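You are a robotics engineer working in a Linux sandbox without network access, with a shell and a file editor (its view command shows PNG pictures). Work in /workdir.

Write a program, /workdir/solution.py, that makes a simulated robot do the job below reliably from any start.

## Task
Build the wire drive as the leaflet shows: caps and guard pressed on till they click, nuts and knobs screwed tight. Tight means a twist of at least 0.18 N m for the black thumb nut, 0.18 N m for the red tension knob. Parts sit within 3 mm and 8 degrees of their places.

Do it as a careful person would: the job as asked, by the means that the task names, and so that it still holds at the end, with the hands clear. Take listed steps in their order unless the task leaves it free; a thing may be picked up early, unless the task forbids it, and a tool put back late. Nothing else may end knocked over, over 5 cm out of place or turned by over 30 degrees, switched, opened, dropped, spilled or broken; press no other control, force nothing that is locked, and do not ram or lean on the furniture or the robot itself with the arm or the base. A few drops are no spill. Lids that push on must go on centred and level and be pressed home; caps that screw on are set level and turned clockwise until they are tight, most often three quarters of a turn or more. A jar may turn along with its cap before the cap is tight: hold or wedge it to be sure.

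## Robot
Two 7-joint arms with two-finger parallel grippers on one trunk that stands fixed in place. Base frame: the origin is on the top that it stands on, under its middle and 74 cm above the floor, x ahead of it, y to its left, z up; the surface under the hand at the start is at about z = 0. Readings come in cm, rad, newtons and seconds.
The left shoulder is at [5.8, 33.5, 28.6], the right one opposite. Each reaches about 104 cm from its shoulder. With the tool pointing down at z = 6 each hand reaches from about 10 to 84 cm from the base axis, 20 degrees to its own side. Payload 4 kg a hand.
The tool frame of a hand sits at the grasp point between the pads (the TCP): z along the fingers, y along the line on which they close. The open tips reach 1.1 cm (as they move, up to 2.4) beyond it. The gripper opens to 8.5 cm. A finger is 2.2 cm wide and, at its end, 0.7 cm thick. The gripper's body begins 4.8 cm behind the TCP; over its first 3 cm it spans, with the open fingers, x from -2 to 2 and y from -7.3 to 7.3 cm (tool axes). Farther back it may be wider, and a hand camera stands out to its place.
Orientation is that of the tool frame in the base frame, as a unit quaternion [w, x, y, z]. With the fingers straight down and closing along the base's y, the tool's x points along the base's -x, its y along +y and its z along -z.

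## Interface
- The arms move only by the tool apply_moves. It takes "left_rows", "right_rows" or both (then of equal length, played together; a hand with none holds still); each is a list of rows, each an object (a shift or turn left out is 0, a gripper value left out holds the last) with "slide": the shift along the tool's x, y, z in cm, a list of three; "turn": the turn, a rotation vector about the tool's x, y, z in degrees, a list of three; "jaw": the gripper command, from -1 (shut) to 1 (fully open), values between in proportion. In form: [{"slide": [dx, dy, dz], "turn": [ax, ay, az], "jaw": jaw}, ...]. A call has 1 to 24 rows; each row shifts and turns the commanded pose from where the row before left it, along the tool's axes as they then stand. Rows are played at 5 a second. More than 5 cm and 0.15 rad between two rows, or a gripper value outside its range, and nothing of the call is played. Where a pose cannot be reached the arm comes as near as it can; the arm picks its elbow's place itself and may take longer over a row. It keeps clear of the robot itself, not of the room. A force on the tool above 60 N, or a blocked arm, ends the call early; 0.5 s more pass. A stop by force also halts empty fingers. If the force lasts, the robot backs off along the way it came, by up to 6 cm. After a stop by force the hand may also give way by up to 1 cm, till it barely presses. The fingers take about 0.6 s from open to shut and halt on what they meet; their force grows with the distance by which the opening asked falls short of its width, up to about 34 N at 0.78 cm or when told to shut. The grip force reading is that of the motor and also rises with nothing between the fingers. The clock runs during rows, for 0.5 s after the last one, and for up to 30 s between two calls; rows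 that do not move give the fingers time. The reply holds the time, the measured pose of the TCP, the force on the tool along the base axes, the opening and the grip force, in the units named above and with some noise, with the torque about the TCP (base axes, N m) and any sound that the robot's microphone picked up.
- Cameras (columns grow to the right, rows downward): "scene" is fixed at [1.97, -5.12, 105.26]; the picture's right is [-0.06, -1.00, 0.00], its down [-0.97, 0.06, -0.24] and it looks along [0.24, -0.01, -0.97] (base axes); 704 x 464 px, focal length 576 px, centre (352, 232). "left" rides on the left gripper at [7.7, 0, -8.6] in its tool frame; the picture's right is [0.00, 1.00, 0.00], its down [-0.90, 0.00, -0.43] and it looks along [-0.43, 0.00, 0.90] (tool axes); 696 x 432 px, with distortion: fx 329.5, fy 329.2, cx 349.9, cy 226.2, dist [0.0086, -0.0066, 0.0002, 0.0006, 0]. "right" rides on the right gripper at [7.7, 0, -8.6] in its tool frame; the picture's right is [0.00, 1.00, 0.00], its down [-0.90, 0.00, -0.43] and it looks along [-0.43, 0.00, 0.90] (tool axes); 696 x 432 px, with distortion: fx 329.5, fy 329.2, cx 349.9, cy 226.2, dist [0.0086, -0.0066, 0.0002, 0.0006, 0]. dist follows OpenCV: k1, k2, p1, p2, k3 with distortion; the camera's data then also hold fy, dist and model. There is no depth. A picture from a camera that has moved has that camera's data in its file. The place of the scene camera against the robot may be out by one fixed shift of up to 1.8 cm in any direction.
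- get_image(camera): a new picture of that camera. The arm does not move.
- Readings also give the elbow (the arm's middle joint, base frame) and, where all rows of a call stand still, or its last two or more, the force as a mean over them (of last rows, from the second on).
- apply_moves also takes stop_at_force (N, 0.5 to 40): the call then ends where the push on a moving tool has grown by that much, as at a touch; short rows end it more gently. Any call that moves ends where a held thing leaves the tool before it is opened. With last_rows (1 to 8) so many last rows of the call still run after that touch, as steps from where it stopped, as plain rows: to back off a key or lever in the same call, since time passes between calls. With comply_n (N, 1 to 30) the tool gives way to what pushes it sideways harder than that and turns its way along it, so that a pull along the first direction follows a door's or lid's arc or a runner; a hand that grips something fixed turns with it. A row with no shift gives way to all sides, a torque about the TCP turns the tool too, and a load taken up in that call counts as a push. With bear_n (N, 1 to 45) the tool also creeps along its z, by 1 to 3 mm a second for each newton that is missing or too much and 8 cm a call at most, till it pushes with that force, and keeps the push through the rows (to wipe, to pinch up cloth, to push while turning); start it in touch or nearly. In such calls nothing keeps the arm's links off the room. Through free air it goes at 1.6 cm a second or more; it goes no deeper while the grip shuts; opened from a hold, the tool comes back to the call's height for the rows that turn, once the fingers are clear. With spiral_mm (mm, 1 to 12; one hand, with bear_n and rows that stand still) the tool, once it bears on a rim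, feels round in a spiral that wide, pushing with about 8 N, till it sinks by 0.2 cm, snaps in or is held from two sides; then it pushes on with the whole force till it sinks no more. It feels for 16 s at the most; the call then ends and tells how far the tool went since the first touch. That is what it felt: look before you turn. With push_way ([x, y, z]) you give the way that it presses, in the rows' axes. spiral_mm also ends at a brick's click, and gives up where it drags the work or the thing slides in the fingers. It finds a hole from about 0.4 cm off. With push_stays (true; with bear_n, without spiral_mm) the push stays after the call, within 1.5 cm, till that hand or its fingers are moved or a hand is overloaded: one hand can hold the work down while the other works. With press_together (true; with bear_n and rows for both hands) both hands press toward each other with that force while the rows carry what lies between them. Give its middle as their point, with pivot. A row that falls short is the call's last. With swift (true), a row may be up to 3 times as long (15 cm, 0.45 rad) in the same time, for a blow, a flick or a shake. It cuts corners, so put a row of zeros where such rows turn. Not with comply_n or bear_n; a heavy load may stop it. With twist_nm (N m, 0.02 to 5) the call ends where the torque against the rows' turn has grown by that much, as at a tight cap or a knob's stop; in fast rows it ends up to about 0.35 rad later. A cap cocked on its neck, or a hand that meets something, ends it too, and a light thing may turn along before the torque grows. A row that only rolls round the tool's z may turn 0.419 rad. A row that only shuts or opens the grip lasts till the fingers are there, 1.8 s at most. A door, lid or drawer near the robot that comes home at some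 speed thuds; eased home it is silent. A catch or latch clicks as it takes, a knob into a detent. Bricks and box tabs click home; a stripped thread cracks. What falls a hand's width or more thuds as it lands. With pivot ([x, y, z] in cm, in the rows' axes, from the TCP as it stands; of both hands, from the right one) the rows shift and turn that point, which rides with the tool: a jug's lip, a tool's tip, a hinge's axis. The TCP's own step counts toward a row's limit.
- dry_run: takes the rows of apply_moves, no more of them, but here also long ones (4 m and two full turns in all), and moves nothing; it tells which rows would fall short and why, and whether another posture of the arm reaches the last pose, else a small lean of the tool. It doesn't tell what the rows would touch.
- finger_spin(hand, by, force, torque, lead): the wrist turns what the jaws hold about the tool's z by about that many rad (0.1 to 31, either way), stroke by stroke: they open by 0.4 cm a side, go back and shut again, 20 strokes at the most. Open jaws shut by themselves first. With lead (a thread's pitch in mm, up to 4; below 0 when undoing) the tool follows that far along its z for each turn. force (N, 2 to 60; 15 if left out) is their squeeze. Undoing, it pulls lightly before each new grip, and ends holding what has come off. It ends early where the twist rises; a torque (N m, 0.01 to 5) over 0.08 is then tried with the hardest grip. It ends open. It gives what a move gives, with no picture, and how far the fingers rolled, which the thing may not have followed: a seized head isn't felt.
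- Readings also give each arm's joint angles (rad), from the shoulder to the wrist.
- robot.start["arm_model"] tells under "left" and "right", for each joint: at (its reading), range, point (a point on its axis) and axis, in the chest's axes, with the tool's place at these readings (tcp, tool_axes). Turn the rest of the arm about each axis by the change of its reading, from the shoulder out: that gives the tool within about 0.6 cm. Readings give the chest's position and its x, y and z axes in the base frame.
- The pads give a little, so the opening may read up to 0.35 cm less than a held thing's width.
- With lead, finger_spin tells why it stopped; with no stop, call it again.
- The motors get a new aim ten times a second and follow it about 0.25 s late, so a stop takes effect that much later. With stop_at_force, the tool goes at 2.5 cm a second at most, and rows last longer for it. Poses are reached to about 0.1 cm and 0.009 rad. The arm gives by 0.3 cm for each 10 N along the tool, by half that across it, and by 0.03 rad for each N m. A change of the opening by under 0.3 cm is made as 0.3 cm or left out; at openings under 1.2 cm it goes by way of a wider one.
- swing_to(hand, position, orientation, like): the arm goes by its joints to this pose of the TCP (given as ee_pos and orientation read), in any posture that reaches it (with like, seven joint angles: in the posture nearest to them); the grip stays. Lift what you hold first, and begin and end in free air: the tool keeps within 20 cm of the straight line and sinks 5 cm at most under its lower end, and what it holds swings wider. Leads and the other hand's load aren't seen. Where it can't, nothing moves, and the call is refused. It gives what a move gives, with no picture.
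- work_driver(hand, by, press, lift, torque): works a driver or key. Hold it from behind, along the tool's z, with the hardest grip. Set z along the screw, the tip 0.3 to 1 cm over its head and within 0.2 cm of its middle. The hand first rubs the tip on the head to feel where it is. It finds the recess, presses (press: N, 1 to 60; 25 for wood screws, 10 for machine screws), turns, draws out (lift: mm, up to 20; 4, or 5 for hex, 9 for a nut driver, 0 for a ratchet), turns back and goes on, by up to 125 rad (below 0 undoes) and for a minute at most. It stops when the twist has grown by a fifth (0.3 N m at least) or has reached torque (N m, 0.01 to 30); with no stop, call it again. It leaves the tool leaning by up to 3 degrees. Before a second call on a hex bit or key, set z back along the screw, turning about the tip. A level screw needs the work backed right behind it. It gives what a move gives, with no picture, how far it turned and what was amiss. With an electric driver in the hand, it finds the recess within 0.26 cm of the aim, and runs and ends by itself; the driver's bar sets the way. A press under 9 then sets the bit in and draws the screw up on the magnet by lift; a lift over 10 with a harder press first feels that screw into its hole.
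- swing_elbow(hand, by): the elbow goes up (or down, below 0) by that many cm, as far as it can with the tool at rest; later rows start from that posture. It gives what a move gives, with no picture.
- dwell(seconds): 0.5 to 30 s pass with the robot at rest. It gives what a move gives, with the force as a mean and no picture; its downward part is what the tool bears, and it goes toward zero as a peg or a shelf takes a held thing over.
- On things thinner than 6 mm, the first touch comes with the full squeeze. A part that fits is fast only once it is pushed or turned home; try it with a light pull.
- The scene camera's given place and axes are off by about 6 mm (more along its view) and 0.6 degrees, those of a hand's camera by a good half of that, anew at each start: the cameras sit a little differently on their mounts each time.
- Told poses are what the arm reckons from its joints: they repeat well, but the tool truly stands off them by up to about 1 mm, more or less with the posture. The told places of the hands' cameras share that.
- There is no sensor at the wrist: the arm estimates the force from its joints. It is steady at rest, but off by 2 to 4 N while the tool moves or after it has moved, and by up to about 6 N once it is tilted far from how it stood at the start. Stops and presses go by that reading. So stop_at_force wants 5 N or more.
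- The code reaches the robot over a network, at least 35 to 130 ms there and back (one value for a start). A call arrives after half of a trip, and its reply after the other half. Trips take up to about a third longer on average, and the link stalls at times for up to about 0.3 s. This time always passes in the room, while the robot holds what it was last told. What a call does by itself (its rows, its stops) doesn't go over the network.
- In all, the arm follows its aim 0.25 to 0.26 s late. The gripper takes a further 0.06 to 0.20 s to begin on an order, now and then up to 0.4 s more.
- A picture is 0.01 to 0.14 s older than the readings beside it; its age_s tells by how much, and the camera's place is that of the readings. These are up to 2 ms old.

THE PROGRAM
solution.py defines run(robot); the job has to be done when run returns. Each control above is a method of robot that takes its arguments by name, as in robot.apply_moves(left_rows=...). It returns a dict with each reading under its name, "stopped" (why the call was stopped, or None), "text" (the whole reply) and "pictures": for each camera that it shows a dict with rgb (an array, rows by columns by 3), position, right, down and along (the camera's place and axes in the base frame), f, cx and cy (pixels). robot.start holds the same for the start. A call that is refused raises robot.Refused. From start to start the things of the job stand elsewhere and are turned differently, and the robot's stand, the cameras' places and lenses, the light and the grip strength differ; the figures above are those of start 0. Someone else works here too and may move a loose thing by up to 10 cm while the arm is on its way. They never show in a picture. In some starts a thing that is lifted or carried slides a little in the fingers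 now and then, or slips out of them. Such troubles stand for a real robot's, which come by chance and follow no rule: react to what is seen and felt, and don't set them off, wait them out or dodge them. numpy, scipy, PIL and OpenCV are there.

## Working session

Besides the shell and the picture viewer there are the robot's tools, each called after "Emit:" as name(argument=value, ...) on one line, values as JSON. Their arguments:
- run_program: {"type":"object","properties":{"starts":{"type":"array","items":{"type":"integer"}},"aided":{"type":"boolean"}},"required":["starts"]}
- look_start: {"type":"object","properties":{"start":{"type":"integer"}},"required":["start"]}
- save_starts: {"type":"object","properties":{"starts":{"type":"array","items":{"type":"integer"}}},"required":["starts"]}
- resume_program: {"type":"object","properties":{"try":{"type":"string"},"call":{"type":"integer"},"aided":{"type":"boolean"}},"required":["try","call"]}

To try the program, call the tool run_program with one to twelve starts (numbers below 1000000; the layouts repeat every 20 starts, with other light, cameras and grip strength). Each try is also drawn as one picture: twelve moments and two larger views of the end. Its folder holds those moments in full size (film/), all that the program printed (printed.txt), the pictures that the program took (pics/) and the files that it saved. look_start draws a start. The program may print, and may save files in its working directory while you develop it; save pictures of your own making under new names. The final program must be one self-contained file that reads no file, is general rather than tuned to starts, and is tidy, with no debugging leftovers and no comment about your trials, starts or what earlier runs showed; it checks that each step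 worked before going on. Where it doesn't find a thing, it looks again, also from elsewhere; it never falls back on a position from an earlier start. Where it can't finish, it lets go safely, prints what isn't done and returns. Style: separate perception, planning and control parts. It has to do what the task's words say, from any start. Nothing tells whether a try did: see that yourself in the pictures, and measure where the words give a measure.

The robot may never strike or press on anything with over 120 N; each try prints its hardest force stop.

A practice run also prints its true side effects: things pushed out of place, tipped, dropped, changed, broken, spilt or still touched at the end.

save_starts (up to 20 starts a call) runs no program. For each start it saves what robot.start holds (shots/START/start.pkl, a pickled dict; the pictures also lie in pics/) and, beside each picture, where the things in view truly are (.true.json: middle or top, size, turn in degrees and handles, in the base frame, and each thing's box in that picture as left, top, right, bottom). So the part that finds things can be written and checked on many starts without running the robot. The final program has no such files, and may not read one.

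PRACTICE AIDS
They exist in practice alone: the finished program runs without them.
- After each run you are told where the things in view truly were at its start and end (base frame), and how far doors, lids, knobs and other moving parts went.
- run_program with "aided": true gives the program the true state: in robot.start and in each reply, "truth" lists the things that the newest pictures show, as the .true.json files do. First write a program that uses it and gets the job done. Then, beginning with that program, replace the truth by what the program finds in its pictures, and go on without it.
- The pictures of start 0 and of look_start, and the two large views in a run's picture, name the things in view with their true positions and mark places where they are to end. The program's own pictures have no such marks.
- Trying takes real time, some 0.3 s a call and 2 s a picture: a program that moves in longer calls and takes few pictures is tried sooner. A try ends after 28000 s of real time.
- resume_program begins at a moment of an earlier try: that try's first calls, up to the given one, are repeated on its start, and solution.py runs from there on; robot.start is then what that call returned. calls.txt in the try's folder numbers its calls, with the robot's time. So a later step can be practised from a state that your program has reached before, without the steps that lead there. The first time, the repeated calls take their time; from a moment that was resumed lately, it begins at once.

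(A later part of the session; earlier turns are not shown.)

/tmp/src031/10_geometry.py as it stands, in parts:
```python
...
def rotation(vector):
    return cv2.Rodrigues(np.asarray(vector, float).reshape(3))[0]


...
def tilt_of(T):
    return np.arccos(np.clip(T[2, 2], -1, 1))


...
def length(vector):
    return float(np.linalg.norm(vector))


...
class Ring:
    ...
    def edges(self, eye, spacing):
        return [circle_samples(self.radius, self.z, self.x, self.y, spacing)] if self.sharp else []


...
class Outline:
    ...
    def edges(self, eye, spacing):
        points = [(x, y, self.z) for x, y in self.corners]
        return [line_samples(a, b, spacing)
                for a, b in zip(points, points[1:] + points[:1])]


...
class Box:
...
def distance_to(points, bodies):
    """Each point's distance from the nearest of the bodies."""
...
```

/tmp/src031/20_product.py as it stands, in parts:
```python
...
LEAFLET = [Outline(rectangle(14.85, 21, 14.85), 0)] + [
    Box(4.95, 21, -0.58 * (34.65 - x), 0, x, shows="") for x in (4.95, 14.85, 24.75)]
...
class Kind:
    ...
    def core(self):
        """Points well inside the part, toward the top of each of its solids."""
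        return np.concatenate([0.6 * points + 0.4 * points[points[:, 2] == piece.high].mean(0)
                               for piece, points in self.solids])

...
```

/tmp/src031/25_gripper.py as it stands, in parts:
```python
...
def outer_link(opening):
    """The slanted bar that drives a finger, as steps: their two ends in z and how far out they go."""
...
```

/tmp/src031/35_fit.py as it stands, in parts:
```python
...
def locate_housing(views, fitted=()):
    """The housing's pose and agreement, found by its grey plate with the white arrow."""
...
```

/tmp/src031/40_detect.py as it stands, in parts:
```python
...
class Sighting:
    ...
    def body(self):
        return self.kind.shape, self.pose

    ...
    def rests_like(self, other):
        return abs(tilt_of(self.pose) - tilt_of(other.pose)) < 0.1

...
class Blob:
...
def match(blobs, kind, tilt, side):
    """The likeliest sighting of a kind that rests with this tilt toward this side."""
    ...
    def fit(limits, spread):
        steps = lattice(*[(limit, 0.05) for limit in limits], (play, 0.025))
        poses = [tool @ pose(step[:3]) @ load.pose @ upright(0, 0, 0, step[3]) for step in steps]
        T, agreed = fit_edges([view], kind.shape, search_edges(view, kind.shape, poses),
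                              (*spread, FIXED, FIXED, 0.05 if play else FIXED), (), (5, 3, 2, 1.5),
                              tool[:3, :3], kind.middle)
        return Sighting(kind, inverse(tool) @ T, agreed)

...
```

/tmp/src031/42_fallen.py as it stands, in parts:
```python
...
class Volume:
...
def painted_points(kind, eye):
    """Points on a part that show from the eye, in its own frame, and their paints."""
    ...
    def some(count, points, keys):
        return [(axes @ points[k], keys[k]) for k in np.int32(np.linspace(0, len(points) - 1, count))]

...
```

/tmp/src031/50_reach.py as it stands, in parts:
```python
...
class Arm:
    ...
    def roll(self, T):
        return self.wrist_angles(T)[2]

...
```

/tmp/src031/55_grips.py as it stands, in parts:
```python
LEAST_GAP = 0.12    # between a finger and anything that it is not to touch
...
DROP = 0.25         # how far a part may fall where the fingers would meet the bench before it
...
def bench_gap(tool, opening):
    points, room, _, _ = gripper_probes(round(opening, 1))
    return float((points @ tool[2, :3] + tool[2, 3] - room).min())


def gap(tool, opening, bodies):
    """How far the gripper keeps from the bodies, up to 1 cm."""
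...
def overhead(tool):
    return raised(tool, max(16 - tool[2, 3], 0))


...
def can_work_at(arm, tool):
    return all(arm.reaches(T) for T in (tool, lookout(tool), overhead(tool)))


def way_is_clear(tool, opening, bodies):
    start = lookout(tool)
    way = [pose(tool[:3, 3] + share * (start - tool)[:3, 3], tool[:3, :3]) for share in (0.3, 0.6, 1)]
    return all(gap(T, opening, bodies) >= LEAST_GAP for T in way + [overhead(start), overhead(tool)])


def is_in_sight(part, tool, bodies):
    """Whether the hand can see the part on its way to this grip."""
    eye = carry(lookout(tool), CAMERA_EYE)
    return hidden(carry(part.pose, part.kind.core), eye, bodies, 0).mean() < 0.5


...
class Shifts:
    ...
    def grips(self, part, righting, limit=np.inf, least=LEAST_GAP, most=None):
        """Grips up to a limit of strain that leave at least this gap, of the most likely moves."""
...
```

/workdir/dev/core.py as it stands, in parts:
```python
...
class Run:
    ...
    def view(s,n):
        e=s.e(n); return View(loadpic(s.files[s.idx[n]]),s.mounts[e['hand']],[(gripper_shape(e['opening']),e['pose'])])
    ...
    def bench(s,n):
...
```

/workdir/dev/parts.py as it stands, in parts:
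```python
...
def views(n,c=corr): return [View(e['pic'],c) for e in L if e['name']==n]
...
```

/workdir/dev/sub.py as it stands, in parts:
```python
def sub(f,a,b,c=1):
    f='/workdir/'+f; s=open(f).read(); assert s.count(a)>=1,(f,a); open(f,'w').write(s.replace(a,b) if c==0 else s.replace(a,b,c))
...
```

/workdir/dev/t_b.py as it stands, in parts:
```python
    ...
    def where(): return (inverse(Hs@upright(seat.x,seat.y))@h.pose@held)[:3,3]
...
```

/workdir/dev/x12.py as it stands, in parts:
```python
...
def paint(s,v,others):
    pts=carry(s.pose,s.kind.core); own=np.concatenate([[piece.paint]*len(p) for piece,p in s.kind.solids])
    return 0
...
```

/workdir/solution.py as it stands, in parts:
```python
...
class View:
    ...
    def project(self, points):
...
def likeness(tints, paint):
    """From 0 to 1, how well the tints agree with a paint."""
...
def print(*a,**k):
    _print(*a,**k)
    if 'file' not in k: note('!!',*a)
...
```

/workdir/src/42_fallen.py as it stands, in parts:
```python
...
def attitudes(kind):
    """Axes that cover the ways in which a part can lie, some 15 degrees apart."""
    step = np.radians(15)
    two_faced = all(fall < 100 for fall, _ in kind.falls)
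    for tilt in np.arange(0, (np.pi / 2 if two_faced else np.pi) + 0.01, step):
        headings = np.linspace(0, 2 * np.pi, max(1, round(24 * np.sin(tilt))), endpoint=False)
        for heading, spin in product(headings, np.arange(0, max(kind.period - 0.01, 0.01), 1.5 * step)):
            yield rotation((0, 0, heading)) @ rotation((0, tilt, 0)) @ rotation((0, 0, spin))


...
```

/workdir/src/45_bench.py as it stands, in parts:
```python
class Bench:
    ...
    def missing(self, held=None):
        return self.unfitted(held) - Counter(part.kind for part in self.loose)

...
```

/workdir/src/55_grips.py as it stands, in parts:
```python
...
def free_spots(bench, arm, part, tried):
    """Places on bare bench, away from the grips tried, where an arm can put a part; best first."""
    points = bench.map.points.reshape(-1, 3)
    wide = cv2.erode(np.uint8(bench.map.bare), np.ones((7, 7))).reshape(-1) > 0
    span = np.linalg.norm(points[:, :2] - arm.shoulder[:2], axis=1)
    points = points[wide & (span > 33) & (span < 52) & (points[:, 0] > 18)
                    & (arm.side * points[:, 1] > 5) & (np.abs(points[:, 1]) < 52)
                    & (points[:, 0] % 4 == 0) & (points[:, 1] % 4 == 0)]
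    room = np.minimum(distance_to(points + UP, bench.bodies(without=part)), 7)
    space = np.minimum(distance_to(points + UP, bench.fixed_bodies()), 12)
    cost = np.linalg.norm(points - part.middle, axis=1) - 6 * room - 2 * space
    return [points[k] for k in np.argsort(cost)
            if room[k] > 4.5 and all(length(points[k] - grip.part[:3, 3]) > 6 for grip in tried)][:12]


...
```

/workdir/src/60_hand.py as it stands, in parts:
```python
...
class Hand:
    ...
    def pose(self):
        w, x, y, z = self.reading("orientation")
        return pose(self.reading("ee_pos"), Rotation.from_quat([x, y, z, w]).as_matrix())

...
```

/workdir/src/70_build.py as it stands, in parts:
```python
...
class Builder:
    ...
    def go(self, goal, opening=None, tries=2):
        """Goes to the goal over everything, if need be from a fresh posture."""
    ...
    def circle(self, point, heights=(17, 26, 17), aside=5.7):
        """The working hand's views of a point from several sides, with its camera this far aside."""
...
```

```bash
cd /workdir; cat dev/mk.sh dev/lint.py; dev/mk.sh; python3 dev/lint.py; awk 'length>100 {print FILENAME":"FNR": "length": "$0}' src/*.py; cat src/35_fit.py
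```

```text
#!/bin/bash
# usage: mk.sh [extra dev files...]
cd /workdir; cat src/*.py "$@" > solution.py; python3 -c "import ast;ast.parse(open('solution.py').read())"
import ast,sys,builtins
src=open('/workdir/solution.py').read(); t=ast.parse(src)
names=set(dir(builtins))
for n in ast.walk(t):
    if isinstance(n,(ast.FunctionDef,ast.ClassDef)): names.add(n.name)
    elif isinstance(n,ast.Name) and isinstance(n.ctx,ast.Store): names.add(n.id)
    elif isinstance(n,ast.arg): names.add(n.arg)
    elif isinstance(n,ast.alias): names.add((n.asname or n.name).split('.')[0])
    elif isinstance(n,ast.ExceptHandler) and n.name: names.add(n.name)
used=[n.id for n in ast.walk(t) if isinstance(n,ast.Name) and isinstance(n.ctx,ast.Load)]
attrs=[n.attr for n in ast.walk(t) if isinstance(n,ast.Attribute)]
print('undefined',set(used)-names)
defs=[n.name for n in ast.walk(t) if isinstance(n,(ast.FunctionDef,ast.ClassDef))]+[x.id for n in t.body if isinstance(n,ast.Assign) for x in ast.walk(n) if isinstance(x,ast.Name) and isinstance(x.ctx,ast.Store)]
print('unused',[d for d in defs if d not in used and d not in attrs and not d.startswith('__')])
stored={n.attr for n in ast.walk(t) if isinstance(n,ast.Attribute) and isinstance(n.ctx,ast.Store)}|names
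print('self attrs unknown',{n.attr for n in ast.walk(t) if isinstance(n,ast.Attribute) and n.attr not in stored and ast.unparse(n.value) in('self','hand','self.hand','bench','self.bench','seat','kind','seat.kind','grip','self.grip','part','view','arm')})
print('long lines',sum(len(l)>100 for l in src.split('\n')))
undefined set()
unused []
self attrs unknown set()
long lines 46
src/10_geometry.py:48: 101:     return pose(start[:3, 3] + share * (goal - start)[:3, 3], start[:3, :3] @ rotation(share * turn))
src/10_geometry.py:178: 103:         return np.where((radial > 0) & (axial > 0), np.hypot(radial, axial), np.maximum(radial, axial))
src/10_geometry.py:233: 103:     heights = {name: getattr(piece, name) + z for name in ("z", "low", "high") if hasattr(piece, name)}
src/20_product.py:22: 102: MOTOR = [Box(2.03 * np.cos(a), 4.95, -2.07 - 2.03 * np.sin(b), -2.07 + 2.03 * np.sin(b), 0, 10.35, "")
src/25_gripper.py:11: 102:     """The slanted bar that drives a finger, as steps: their two ends in z and how far out they go."""
src/25_gripper.py:16: 101:     return [(low, high, np.interp([low, high], z, y).max()) for low, high in zip(levels, levels[1:])]
src/25_gripper.py:31: 105:         shape += [Box(0.7, 1.0, low, high, 0, k * (out - 1.0)) for low, high, out in outer_link(opening)]
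src/35_fit.py:57: 101:     pixels = view.project(edges.points @ stack[:, :3, :3].transpose(0, 2, 1) + stack[:, None, :3, 3])
src/40_detect.py:29: 105:         return self.rests_like(other) and length(self.middle - other.middle) < 0.6 and length(turn) < 0.3
src/40_detect.py:98: 104:             score *= 1 - weight * (1 - self.likeness[paint][core].sum(dtype=float) / max(core.sum(), 1))
src/42_fallen.py:4: 109:     return np.minimum(distance_to(points, [body for body in bodies if body[0] is not LEAFLET]), points[:, 2])
src/42_fallen.py:26: 107:         self.signs = dict(zip(keys, np.ascontiguousarray(np.int16(100 * np.array(layers)).swapaxes(0, 1))))
src/42_fallen.py:39: 103:             edge = cv2.dilate(np.clip((normal - 2 * tangent - 1) / 5, 0, 1), np.ones((3, 3)))[::2, ::2]
src/42_fallen.py:47: 102:         """The places for a set of marks, pairs of offset and sign, that agree best with the views."""
src/42_fallen.py:57: 109:             places.append((total[z, y, x] / (100 * len(marks)), self.corner + self.CELL * ((x, y, z) - low)))
src/42_fallen.py:68: 104:         for heading, spin in product(headings, np.arange(0, max(kind.period - 0.01, 0.01), 1.5 * step)):
src/42_fallen.py:88: 101:     """Where a part with these axes shows edges and paints from above, and where it takes up room."""
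src/42_fallen.py:90: 102:         return [(axes @ points[k], keys[k]) for k in np.int32(np.linspace(0, len(points) - 1, count))]
src/42_fallen.py:99: 102:             + some(20, *painted_points(kind, eye)) + some(20, kind.core, ["barred"] * len(kind.core)))
src/42_fallen.py:133: 104:     """The likeliest sighting of a part that lies at any angle on or against the bodies near a point."""
src/42_fallen.py:140: 103:         if len(chosen) < 30 and sum(length(guess.middle - other.middle) < 1.5 for other in chosen) < 6:
src/45_bench.py:58: 101:         """The few places on the bench, apart from known things, where the views agree on a paint."""
src/45_bench.py:68: 101:             if votes[k] > 0.45 * chances[k] and all(length(points[k] - spot) > 10 for spot in spots):
src/45_bench.py:73: 102:         """Looks for a part that may lie at any angle near a point; returns the likeliest sighting."""
src/45_bench.py:84: 102:         """Forgets the parts that have gone from their places and looks for those that are missing."""
src/45_bench.py:94: 107:             if wanted[found.kind] and all(length(found.middle - part.middle) > 1.6 for part in self.loose):
src/50_reach.py:78: 102:         """Poses from start, where the wrist has this roll, to goal that keep off the arm's limits."""
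src/55_grips.py:49: 103:     """A way to take a part: the tool's pose on it and, to shift it, the pose in which it is let go."""
src/55_grips.py:134: 102:     way = [pose(tool[:3, 3] + share * (start - tool)[:3, 3], tool[:3, :3]) for share in (0.3, 0.6, 1)]
src/55_grips.py:135: 101:     return all(gap(T, opening, bodies) >= LEAST_GAP for T in way + [overhead(start), overhead(tool)])
src/55_grips.py:178: 101:                 cost = 0.3 * abs(arm.roll(tool)) - left - opening / 2 - 0.03 * arm.side * position[1]
src/55_grips.py:228: 102:             if room[k] > 4.5 and all(length(points[k] - grip.part[:3, 3]) > 6 for grip in tried)][:12]
src/55_grips.py:232: 101:     """Turns that leave a part to fall upright, or onto its side if it is upside down, with costs."""
src/55_grips.py:241: 102:     """Ways to hold a part and to turn it before it is let go, up to a limit of strain; best first."""
src/55_grips.py:281: 101:             free = bench_gap(tool, width) >= LEAST_GAP and gap(tool, width + 0.5, [part.body]) >= 0.1
src/55_grips.py:290: 103:             if bench_gap(grip.place, hold.width) > -DROP and (fit := self.fit(tool, hold.width, part)):
src/55_grips.py:293: 102:                     usable = (can_work_at(arm, tool) and way_is_clear(tool, grip.opening, self.bodies)
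src/55_grips.py:318: 105:             self.verdicts[key] = tilt_of(part.pose) < 0.1 or any(self.grips(part, True, limit, most=400))
src/55_grips.py:347: 102:     """Where a part in the fingers can be put down as it lay: at a free spot, or else where it was."""
src/60_hand.py:127: 103:         """Whether the arm has fallen short or, while empty, has twisted its upper arm or its wrist."""
src/60_hand.py:174: 103:         """Screws on what is between the fingers for a while; returns the twist that ended it, or 0."""
src/70_build.py:81: 101:         """The working hand's views of a point from several sides, with its camera this far aside."""
src/70_build.py:109: 102:         """Looks at a place from all round for a part at any angle, forgetting a doubtful sighting."""
src/70_build.py:115: 105:         if kind in self.bench.missing() and found.score > 0.3 and length((found.middle - point)[:2]) > 3:
src/70_build.py:246: 103:         housing, agreed = locate_housing(self.circle(bench.housing[:3, 3], (26, 30, 26)), bench.fitted)
src/70_build.py:373: 103:         """Empties the hand and finds out where the seat's part is; tells whether it is on its seat."""

FIXED = 1e-4    # the spread of an unknown that a fit is not to change


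def shifted(T, step, axes, middle):
    """The pose after a shift along the axes and a turn about its point middle."""
    point = carry(T, middle)
    return pose(point + axes @ step[:3], rotation(axes @ step[3:])) @ pose(-point) @ T


def solve(misfit, start, spread, weights, tolerance):
    """Robust least squares that keeps each unknown within about its spread of zero."""
    base = misfit(start)
    slopes = np.stack([(misfit(start + 1e-4 * way) - base) / 1e-4
                       for way in np.eye(len(start))], 1)
    prior = (0.8 / np.asarray(spread)) ** 2
    step = np.zeros(len(start))
    for _ in range(8):
        trust = weights / (1 + ((base + slopes @ step) / tolerance) ** 2)
        step = -np.linalg.solve(slopes.T @ (slopes * trust[:, None]) + np.diag(prior),
                                slopes.T @ (trust * base) + prior * start)
    return start + step


def agreement(edge_sets, T):
    """The share of the model's edge points that have a picture edge on them."""
    hits = [(np.abs(edges.misfit(T)) < 1.0) & (edges.weights > 0.15) for edges in edge_sets]
    return float(np.concatenate(hits).mean())


def fit_edges(views, shape, guess, spread, others=(), reaches=(5, 3, 2, 1.5),
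              axes=np.eye(3), middle=np.zeros(3), spacing=0.15):
    """Fits a shape's pose to the views; returns the pose and its agreement."""
    def posed(step):
        return shifted(guess, step, axes, middle)

    step = np.zeros(6)
    for reach in reaches:
        edge_sets = [Edges(view, shape, posed(step), others, spacing) for view in views]
        edge_sets = [edges for edges in edge_sets if len(edges) >= 8]
        if not edge_sets:
            return guess, 0.0
        for edges in edge_sets:
            edges.measure(posed(step), reach)
        step = solve(lambda s: np.concatenate([edges.misfit(posed(s)) for edges in edge_sets]),
                     step, spread, np.concatenate([edges.weights for edges in edge_sets]),
                     0.3 * reach)
    return posed(step), agreement(edge_sets, posed(step))


def search_edges(view, shape, poses, others=(), spacing=0.2):
    """Of poses near the first one, that whose edges are the strongest."""
    edges = Edges(view, shape, poses[0], others, spacing)
    if len(edges) < 8:
        return poses[0]
    stack = np.array(poses)
    pixels = view.project(edges.points @ stack[:, :3, :3].transpose(0, 2, 1) + stack[:, None, :3, 3])
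    normals = edges.place(poses[0])[1]
    change = view.colours(pixels + normals) - view.colours(pixels - normals)
    strength = edges.contrast(change.transpose(1, 0, 2))
    return poses[int(np.minimum(strength, 30).sum(0).argmax())]


def lattice(*spans):
    """All combinations of steps, given as (limit, pitch) pairs; zero comes first."""
    axes = [pitch * np.arange(-round(limit / pitch), round(limit / pitch) + 1)
            for limit, pitch in spans]
    steps = np.stack(np.meshgrid(*axes), -1).reshape(-1, len(spans))
    return steps[np.argsort(np.abs(steps).sum(1))]


def locate_housing(views, fitted=()):
    """The housing's pose and agreement, found by its grey plate with the white arrow."""
    cell, half = 0.3, 42
    x, y = np.meshgrid(np.arange(0, 70, cell), np.arange(-48, 48, cell))

    def stencil(corners, yaw):
        canvas = np.zeros((8 * half + 1, 8 * half + 1), np.float32)
        corners = np.array(corners) @ rotation((0, 0, yaw))[:2, :2].T
        cv2.fillPoly(canvas, [np.int32(np.round(4 * (corners / cell + half)))], 1)
        canvas = cv2.blur(canvas, (5, 5))[::4, ::4]
        return canvas / canvas.sum()

    stencils = [(yaw, stencil(PLATE.corners, yaw), stencil(ARROW.corners, yaw))
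                for yaw in np.radians(np.arange(0, 360, 4))]
    points = np.stack([x, y, np.full_like(x, PLATE_HEIGHT)], -1)
    results = []
    for view in views:
        seen = view.sees(points.reshape(-1, 3), margin=0.4).reshape(x.shape)
        tints = cv2.remap(view.tints, np.float32(view.project(points)), None, cv2.INTER_LINEAR)
        grey = np.float32(likeness(tints, "plate") * seen)
        white = np.float32(likeness(tints, "white") * seen * (tints[..., 2] > 1.0))
        matches = []
        for yaw, plate, arrow in stencils:
            score = (cv2.matchTemplate(grey, plate, cv2.TM_CCORR) ** 3
                     * cv2.matchTemplate(white, arrow, cv2.TM_CCORR))
            _, best, _, (column, row) = cv2.minMaxLoc(score)
            matches.append((best, *points[row + half, column + half], yaw))
        results += [find_housing(view, upright(*match[1:]), fitted, limit=1.0)
                    for match in sorted(matches)[-5:]]
    return max(results, key=lambda result: result[1])


def find_housing(view, guess, fitted=(), others=(), limit=0.6):
    """The pose of the housing with these seats filled as one view shows it, and the agreement."""
    shape = HOUSING + [displaced(piece, seat.x, seat.y, seat.z)
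                       for seat in fitted for piece in seat.kind.shape]
    pitch = length(view.eye - guess[:3, 3]) / 250
    poses = [guess @ upright(x, y, 0, yaw)
             for x, y, yaw in lattice((limit, pitch), (limit, pitch), (0.03, 0.015))]
    guess = search_edges(view, shape, poses, others, 0.5)
    return fit_edges([view], shape, guess, (0.5, 0.5, 0.3, FIXED, FIXED, 0.05), others,
                     (4, 2.5, 1.5), spacing=0.25)


def calibrate(view_sets, housing):
    """Finds the housing's pose and each camera's mount from its views of the housing."""
    housing = upright(housing[0, 3], housing[1, 3], PLATE_HEIGHT, yaw_of(housing))
    pairs = [(k, view) for k, views in enumerate(view_sets) for view in views]
    edge_sets, kept = [], []
    for k, view in pairs:
        seen_at, agreed = find_housing(view, housing, limit=1.2)
        edges = Edges(view, HOUSING, seen_at, spacing=0.25)
        if agreed > 0.6 and len(edges) > 30:
            edges.measure(seen_at, 1.5)
            edge_sets.append(edges)
            kept.append(k)
    if any(kept.count(k) < 3 for k in range(len(view_sets))):
        return None

    def misfit(values):
        T = housing @ upright(*values[:4])
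        for k, edges in zip(kept, edge_sets):
            edges.view.remount(values[4 + 6 * k:10 + 6 * k])
        return np.concatenate([edges.misfit(T) for edges in edge_sets])

    spread = [1, 1, 0.01, 0.1] + [0.5, 0.5, 0.5, 0.01, 0.01, 0.01] * len(view_sets)
    weights = np.concatenate([edges.weights for edges in edge_sets])
    values = np.zeros(len(spread))
    for tolerance in (5, 1, 0.7):
        values = solve(misfit, values, spread, weights, tolerance)
    mounts = values[4:].reshape(-1, 6)
    for k, view in pairs:
        view.remount(mounts[k])
    return housing @ upright(*values[:4]), mounts
```

```bash
cd /workdir; rm -rf /tmp/src_pre; cp -r src /tmp/src_pre; cat > /tmp/e3.py <<'EOF'
exec(open('/workdir/dev/sub.py').read())
f='src/10_geometry.py'
sub(f,'''    return pose(start[:3, 3] + share * (goal - start)[:3, 3], start[:3, :3] @ rotation(share * turn))''',
'''    return pose(start[:3, 3] + share * (goal - start)[:3, 3],
                start[:3, :3] @ rotation(share * turn))''')
sub(f,'''        return np.where((radial > 0) & (axial > 0), np.hypot(radial, axial), np.maximum(radial, axial))''',
'''        return np.where((radial > 0) & (axial > 0),
                        np.hypot(radial, axial), np.maximum(radial, axial))''')
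sub(f,'''    heights = {name: getattr(piece, name) + z for name in ("z", "low", "high") if hasattr(piece, name)}''',
'''    heights = {name: getattr(piece, name) + z
               for name in ("z", "low", "high") if hasattr(piece, name)}''')
sub('src/20_product.py','''MOTOR = [Box(2.03 * np.cos(a), 4.95, -2.07 - 2.03 * np.sin(b), -2.07 + 2.03 * np.sin(b), 0, 10.35, "")
''','''MOTOR = [Box(2.03 * np.cos(a), 4.95, -2.07 - 2.03 * np.sin(b), -2.07 + 2.03 * np.sin(b),
             0, 10.35, "")
''')
f='src/25_gripper.py'
sub(f,'''"""The slanted bar that drives a finger, as steps: their two ends in z and how far out they go."""''','''"""The slanted bar that drives a finger, as steps: their ends in z and how far out they go."""''')
sub(f,'''    return [(low, high, np.interp([low, high], z, y).max()) for low, high in zip(levels, levels[1:])]''',
'''    return [(low, high, np.interp([low, high], z, y).max())
            for low, high in zip(levels, levels[1:])]''')
sub(f,'''        shape += [Box(0.7, 1.0, low, high, 0, k * (out - 1.0)) for low, high, out in outer_link(opening)]''',
'''        shape += [Box(0.7, 1.0, low, high, 0, k * (out - 1.0))
                  for low, high, out in outer_link(opening)]''')
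sub('src/35_fit.py','''    pixels = view.project(edges.points @ stack[:, :3, :3].transpose(0, 2, 1) + stack[:, None, :3, 3])''',
'''    points = edges.points @ stack[:, :3, :3].transpose(0, 2, 1) + stack[:, None, :3, 3]
    pixels = view.project(points)''')
f='src/40_detect.py'
sub(f,'''        return self.rests_like(other) and length(self.middle - other.middle) < 0.6 and length(turn) < 0.3''',
'''        return (self.rests_like(other) and length(self.middle - other.middle) < 0.6
                and length(turn) < 0.3)''')
sub(f,'''            score *= 1 - weight * (1 - self.likeness[paint][core].sum(dtype=float) / max(core.sum(), 1))''',
'''            share = self.likeness[paint][core].sum(dtype=float) / max(core.sum(), 1)
            score *= 1 - weight * (1 - share)''')
f='src/42_fallen.py'
sub(f,'''    return np.minimum(distance_to(points, [body for body in bodies if body[0] is not LEAFLET]), points[:, 2])''',
'''    bearers = [body for body in bodies if body[0] is not LEAFLET]
    return np.minimum(distance_to(points, bearers), points[:, 2])''')
sub(f,'''        self.signs = dict(zip(keys, np.ascontiguousarray(np.int16(100 * np.array(layers)).swapaxes(0, 1))))''',
'''        percentages = np.int16(100 * np.array(layers)).swapaxes(0, 1)
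        self.signs = dict(zip(keys, np.ascontiguousarray(percentages)))''')
sub(f,'''            edge = cv2.dilate(np.clip((normal - 2 * tangent - 1) / 5, 0, 1), np.ones((3, 3)))[::2, ::2]''',
'''            edge = np.clip((normal - 2 * tangent - 1) / 5, 0, 1)
            edge = cv2.dilate(edge, np.ones((3, 3)))[::2, ::2]''')
sub(f,'''"""The places for a set of marks, pairs of offset and sign, that agree best with the views."""''','''"""The places where marks, pairs of offset and sign, agree best with the views."""''')
sub(f,'''            places.append((total[z, y, x] / (100 * len(marks)), self.corner + self.CELL * ((x, y, z) - low)))''',
'''            places.append((total[z, y, x] / (100 * len(marks)),
                           self.corner + self.CELL * ((x, y, z) - low)))''')
sub(f,'''        for heading, spin in product(headings, np.arange(0, max(kind.period - 0.01, 0.01), 1.5 * step)):''',
'''        for heading, spin in product(headings, spins):''')
sub(f,'''    two_faced = all(fall < 100 for fall, _ in kind.falls)
''','''    spins = np.arange(0, max(kind.period - 0.01, 0.01), 1.5 * step)
    two_faced = all(fall < 100 for fall, _ in kind.falls)
''')
sub(f,'''"""Where a part with these axes shows edges and paints from above, and where it takes up room."""''','''"""Where a part with these axes shows edges and paints from above, and takes up room."""''')
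sub(f,'''        return [(axes @ points[k], keys[k]) for k in np.int32(np.linspace(0, len(points) - 1, count))]''',
'''        chosen = np.int32(np.linspace(0, len(points) - 1, count))
        return [(axes @ points[k], keys[k]) for k in chosen]''')
sub(f,'''            + some(20, *painted_points(kind, eye)) + some(20, kind.core, ["barred"] * len(kind.core)))''',
'''            + some(20, *painted_points(kind, eye))
            + some(20, kind.core, ["barred"] * len(kind.core)))''')
sub(f,'''"""The likeliest sighting of a part that lies at any angle on or against the bodies near a point."""''','''"""The likeliest sighting of a part at any angle on or against the bodies near a point."""''')
sub(f,'''        if len(chosen) < 30 and sum(length(guess.middle - other.middle) < 1.5 for other in chosen) < 6:
''','''        if len(chosen) == 30:
            break
        if sum(length(guess.middle - other.middle) < 1.5 for other in chosen) < 6:
''')
f='src/45_bench.py'
sub(f,'''"""The few places on the bench, apart from known things, where the views agree on a paint."""''','''"""A few places on the bench, apart from known things, where the views agree on a paint."""''')
sub(f,'''            if votes[k] > 0.45 * chances[k] and all(length(points[k] - spot) > 10 for spot in spots):
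''','''            is_new = all(length(points[k] - spot) > 10 for spot in spots)
            if is_new and votes[k] > 0.45 * chances[k]:
''')
sub(f,'''"""Looks for a part that may lie at any angle near a point; returns the likeliest sighting."""''','''"""Looks for a part at any angle near a point; returns the likeliest sighting."""''')
sub(f,'''"""Forgets the parts that have gone from their places and looks for those that are missing."""''','''"""Forgets the parts that have gone from their places and looks for the missing ones."""''')
sub(f,'''            if wanted[found.kind] and all(length(found.middle - part.middle) > 1.6 for part in self.loose):
''','''            is_new = all(length(found.middle - part.middle) > 1.6 for part in self.loose)
            if is_new and wanted[found.kind]:
''')
sub('src/50_reach.py','''"""Poses from start, where the wrist has this roll, to goal that keep off the arm's limits."""''','''"""Poses from start, where the wrist has this roll, to goal within the arm's limits."""''')
f='src/55_grips.py'
sub(f,'''"""A way to take a part: the tool's pose on it and, to shift it, the pose in which it is let go."""''','''"""A way to take a part: the tool's pose on it and, to shift it, where it is to be let go."""''')
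sub(f,'''    way = [pose(tool[:3, 3] + share * (start - tool)[:3, 3], tool[:3, :3]) for share in (0.3, 0.6, 1)]
    return all(gap(T, opening, bodies) >= LEAST_GAP for T in way + [overhead(start), overhead(tool)])''',
'''    way = [pose(share * (start - tool)[:3, 3]) @ tool for share in (0.3, 0.6, 1)]
    way += [overhead(start), overhead(tool)]
    return all(gap(T, opening, bodies) >= LEAST_GAP for T in way)''')
sub(f,'''                cost = 0.3 * abs(arm.roll(tool)) - left - opening / 2 - 0.03 * arm.side * position[1]
''','''                merit = left + opening / 2 + 0.03 * arm.side * position[1]
                cost = 0.3 * abs(arm.roll(tool)) - merit
''')
sub(f,'''    return [points[k] for k in np.argsort(cost)
            if room[k] > 4.5 and all(length(points[k] - grip.part[:3, 3]) > 6 for grip in tried)][:12]''',
'''    spots = [points[k] for k in np.argsort(cost) if room[k] > 4.5]
    return [spot for spot in spots
            if all(length(spot - grip.part[:3, 3]) > 6 for grip in tried)][:12]''')
sub(f,'''"""Turns that leave a part to fall upright, or onto its side if it is upside down, with costs."""''','''"""Turns, with their costs, that leave a part to fall upright, or else onto its side."""''')
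sub(f,'''"""Ways to hold a part and to turn it before it is let go, up to a limit of strain; best first."""''','''"""Ways to hold a part and turn it before it is let go, up to a limit of strain; best first."""''')
sub(f,'''            free = bench_gap(tool, width) >= LEAST_GAP and gap(tool, width + 0.5, [part.body]) >= 0.1
''','''            free = (bench_gap(tool, width) >= LEAST_GAP
                    and gap(tool, width + 0.5, [part.body]) >= 0.1)
''')
sub(f,'''            if bench_gap(grip.place, hold.width) > -DROP and (fit := self.fit(tool, hold.width, part)):
                grip.opening, left = fit
                if left >= least:
                    usable = (can_work_at(arm, tool) and way_is_clear(tool, grip.opening, self.bodies)
                              and is_in_sight(part, tool, self.bodies))
                    return grip if usable else None
                if left < -0.7:
                    break
''','''            fit = bench_gap(grip.place, hold.width) > -DROP and self.fit(tool, hold.width, part)
            if not fit:
                continue
            grip.opening, left = fit
            if left >= least:
                usable = (can_work_at(arm, tool) and way_is_clear(tool, grip.opening, self.bodies)
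                          and is_in_sight(part, tool, self.bodies))
                return grip if usable else None
            if left < -0.7:
                break
''')
sub(f,'''            self.verdicts[key] = tilt_of(part.pose) < 0.1 or any(self.grips(part, True, limit, most=400))''',
'''            self.verdicts[key] = (tilt_of(part.pose) < 0.1
                                  or any(self.grips(part, True, limit, most=400)))''')
sub(f,'''"""Where a part in the fingers can be put down as it lay: at a free spot, or else where it was."""''','''"""Where a part in the fingers can be put down as it lay: a free spot, or where it was."""''')
f='src/60_hand.py'
sub(f,'''"""Whether the arm has fallen short or, while empty, has twisted its upper arm or its wrist."""''','''"""Whether the arm has fallen short or, while empty, twisted its upper arm or wrist."""''')
sub(f,'''"""Screws on what is between the fingers for a while; returns the twist that ended it, or 0."""''','''"""Screws on what is between the fingers; returns the twist that ended it, or 0."""''')
f='src/70_build.py'
sub(f,'''"""The working hand's views of a point from several sides, with its camera this far aside."""''','''"""The working hand's views of a point from several sides, its camera this far aside."""''')
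sub(f,'''"""Looks at a place from all round for a part at any angle, forgetting a doubtful sighting."""''','''"""Looks from all round for a part at any angle, and forgets a doubtful sighting."""''')
sub(f,'''        if kind in self.bench.missing() and found.score > 0.3 and length((found.middle - point)[:2]) > 3:
''','''        is_hint = found.score > 0.3 and length((found.middle - point)[:2]) > 3
        if is_hint and kind in self.bench.missing():
''')
sub(f,'''        housing, agreed = locate_housing(self.circle(bench.housing[:3, 3], (26, 30, 26)), bench.fitted)
''','''        views = self.circle(bench.housing[:3, 3], (26, 30, 26))
        housing, agreed = locate_housing(views, bench.fitted)
''')
sub(f,'''"""Empties the hand and finds out where the seat's part is; tells whether it is on its seat."""''','''"""Empties the hand and finds the seat's part; tells whether it is on its seat."""''')
EOF
python3 /tmp/e3.py; dev/mk.sh; python3 dev/lint.py; awk 'length>100 {print FILENAME":"FNR": "length": "$0}' src/*.py; grep -n -B3 -A1 "^def \|^class \|^@" solution.py | awk 'NR<0'; python3 - <<'EOF'
import re
L=open('/workdir/solution.py').read().split('\n')
for i,l in enumerate(L):
    if re.match(r'(def |class |@)',l) and not L[i-1].startswith('@') and not (L[i-1]=='' and L[i-2]==''): print('spacing',i+1,l)
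    if l=='' and L[i-1]=='' and L[i-2]=='' and i>2: print('3 blank',i+1)
    if l.rstrip()!=l: print('trail',i+1)
    if re.match(r'[A-Z_]+[ ,].*= |# ---',l) and L[i-1]!='' and L[i-1].startswith(' ') and not re.match(r'[A-Z_]',L[i-1]) and L[i-1].strip().startswith(('return','yield')): print('after def',i+1)
    if re.match(r'[A-Z_]+[ ,].*= |# ---',l) and L[i-1]=='' and L[i-2].startswith('    ') and L[i-2].strip().startswith(('return','yield','for ')): print('one blank after def',i+1,l)
EOF
```

```text
undefined set()
unused []
self attrs unknown set()
long lines 0
spacing 1147 def above_support(points, bodies):
one blank after def 1490 LEAST_GAP = 0.12    # between a finger and anything that it is not to touch
```

```bash
cd /workdir; export OMP_NUM_THREADS=1 OPENBLAS_NUM_THREADS=1; sed -i '1i\\' src/42_fallen.py; sed -i '1i\\' src/55_grips.py; head -c 200 src/50_reach.py | head -5; tail -3 src/45_bench.py; head -3 src/30_edges.py; tail -3 src/25_gripper.py; dev/mk.sh; python3 dev/lint.py; python3 - <<'EOF'
import re
L=open('/workdir/solution.py').read().split('\n')
for i,l in enumerate(L):
    if l.startswith('# ---') and L[i-1]=='' and L[i-2]!='': print('section',i+1,L[i+1])
    if l=='' and L[i-1]=='' and L[i-2]=='' and i>2: print('3 blank',i+1)
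EOF
timeout 500 bash dev/stress.sh 40 w 2>&1 | tail -8; timeout 200 python3 dev/h3.py 2>&1 | tail
```

```text
# ----------------------------------------------------------------------------
# Planning
# ----------------------------------------------------------------------------

            if is_new and wanted[found.kind]:
                self.loose.append(found)
                wanted[found.kind] -= 1

# ----------------------------------------------------------------------------
# Perception
    pole = [Cylinder(4.7, 0, 8), Box(9, 2.7, 8, 10.5, -1.8), Cylinder(2.0, 10, 110)]
    return ([([Cylinder(4.7, 0, 34)], upright(x, y)) for x, y, _ in columns]
            + [(pole, upright(*chest[:2]))])
undefined set()
unused []
self attrs unknown set()
long lines 0
section 553 # Perception
section 1402 # Planning
Counter({0: 9, 2: 7, 1: 6}) 0.29s each
Counter({1: 10, 0: 9, 2: 5}) 0.24s each
024_start39 0.7917734953026732 [33.837 -1.787  6.57 ]
('right', 1.7, 2.3, array([ 0.02 ,  0.085, -0.996]), False) 16.90342926979065
020_start17 0.8365540840317551 [ 30.978 -20.961   8.314]
('right', 2.5, 4.1, array([ 0.076,  0.043, -0.996]), False) 0.08751368522644043
020_start14 0.7363347093241418 [26.348 -7.458  1.819]
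('right', 1.15, 2.75, array([ 0.042,  0.077, -0.996]), False) 0.35204577445983887
```

```bash
cd /workdir; sed -i '1i\\' src/30_edges.py src/50_reach.py; dev/mk.sh; python3 dev/lint.py; rm -rf /tmp/src032; cp -r src /tmp/src032; md5sum solution.py
```

```text
undefined set()
unused []
self attrs unknown set()
long lines 0
6051f98bc00361a66c76aed0aed0b627  solution.py
```

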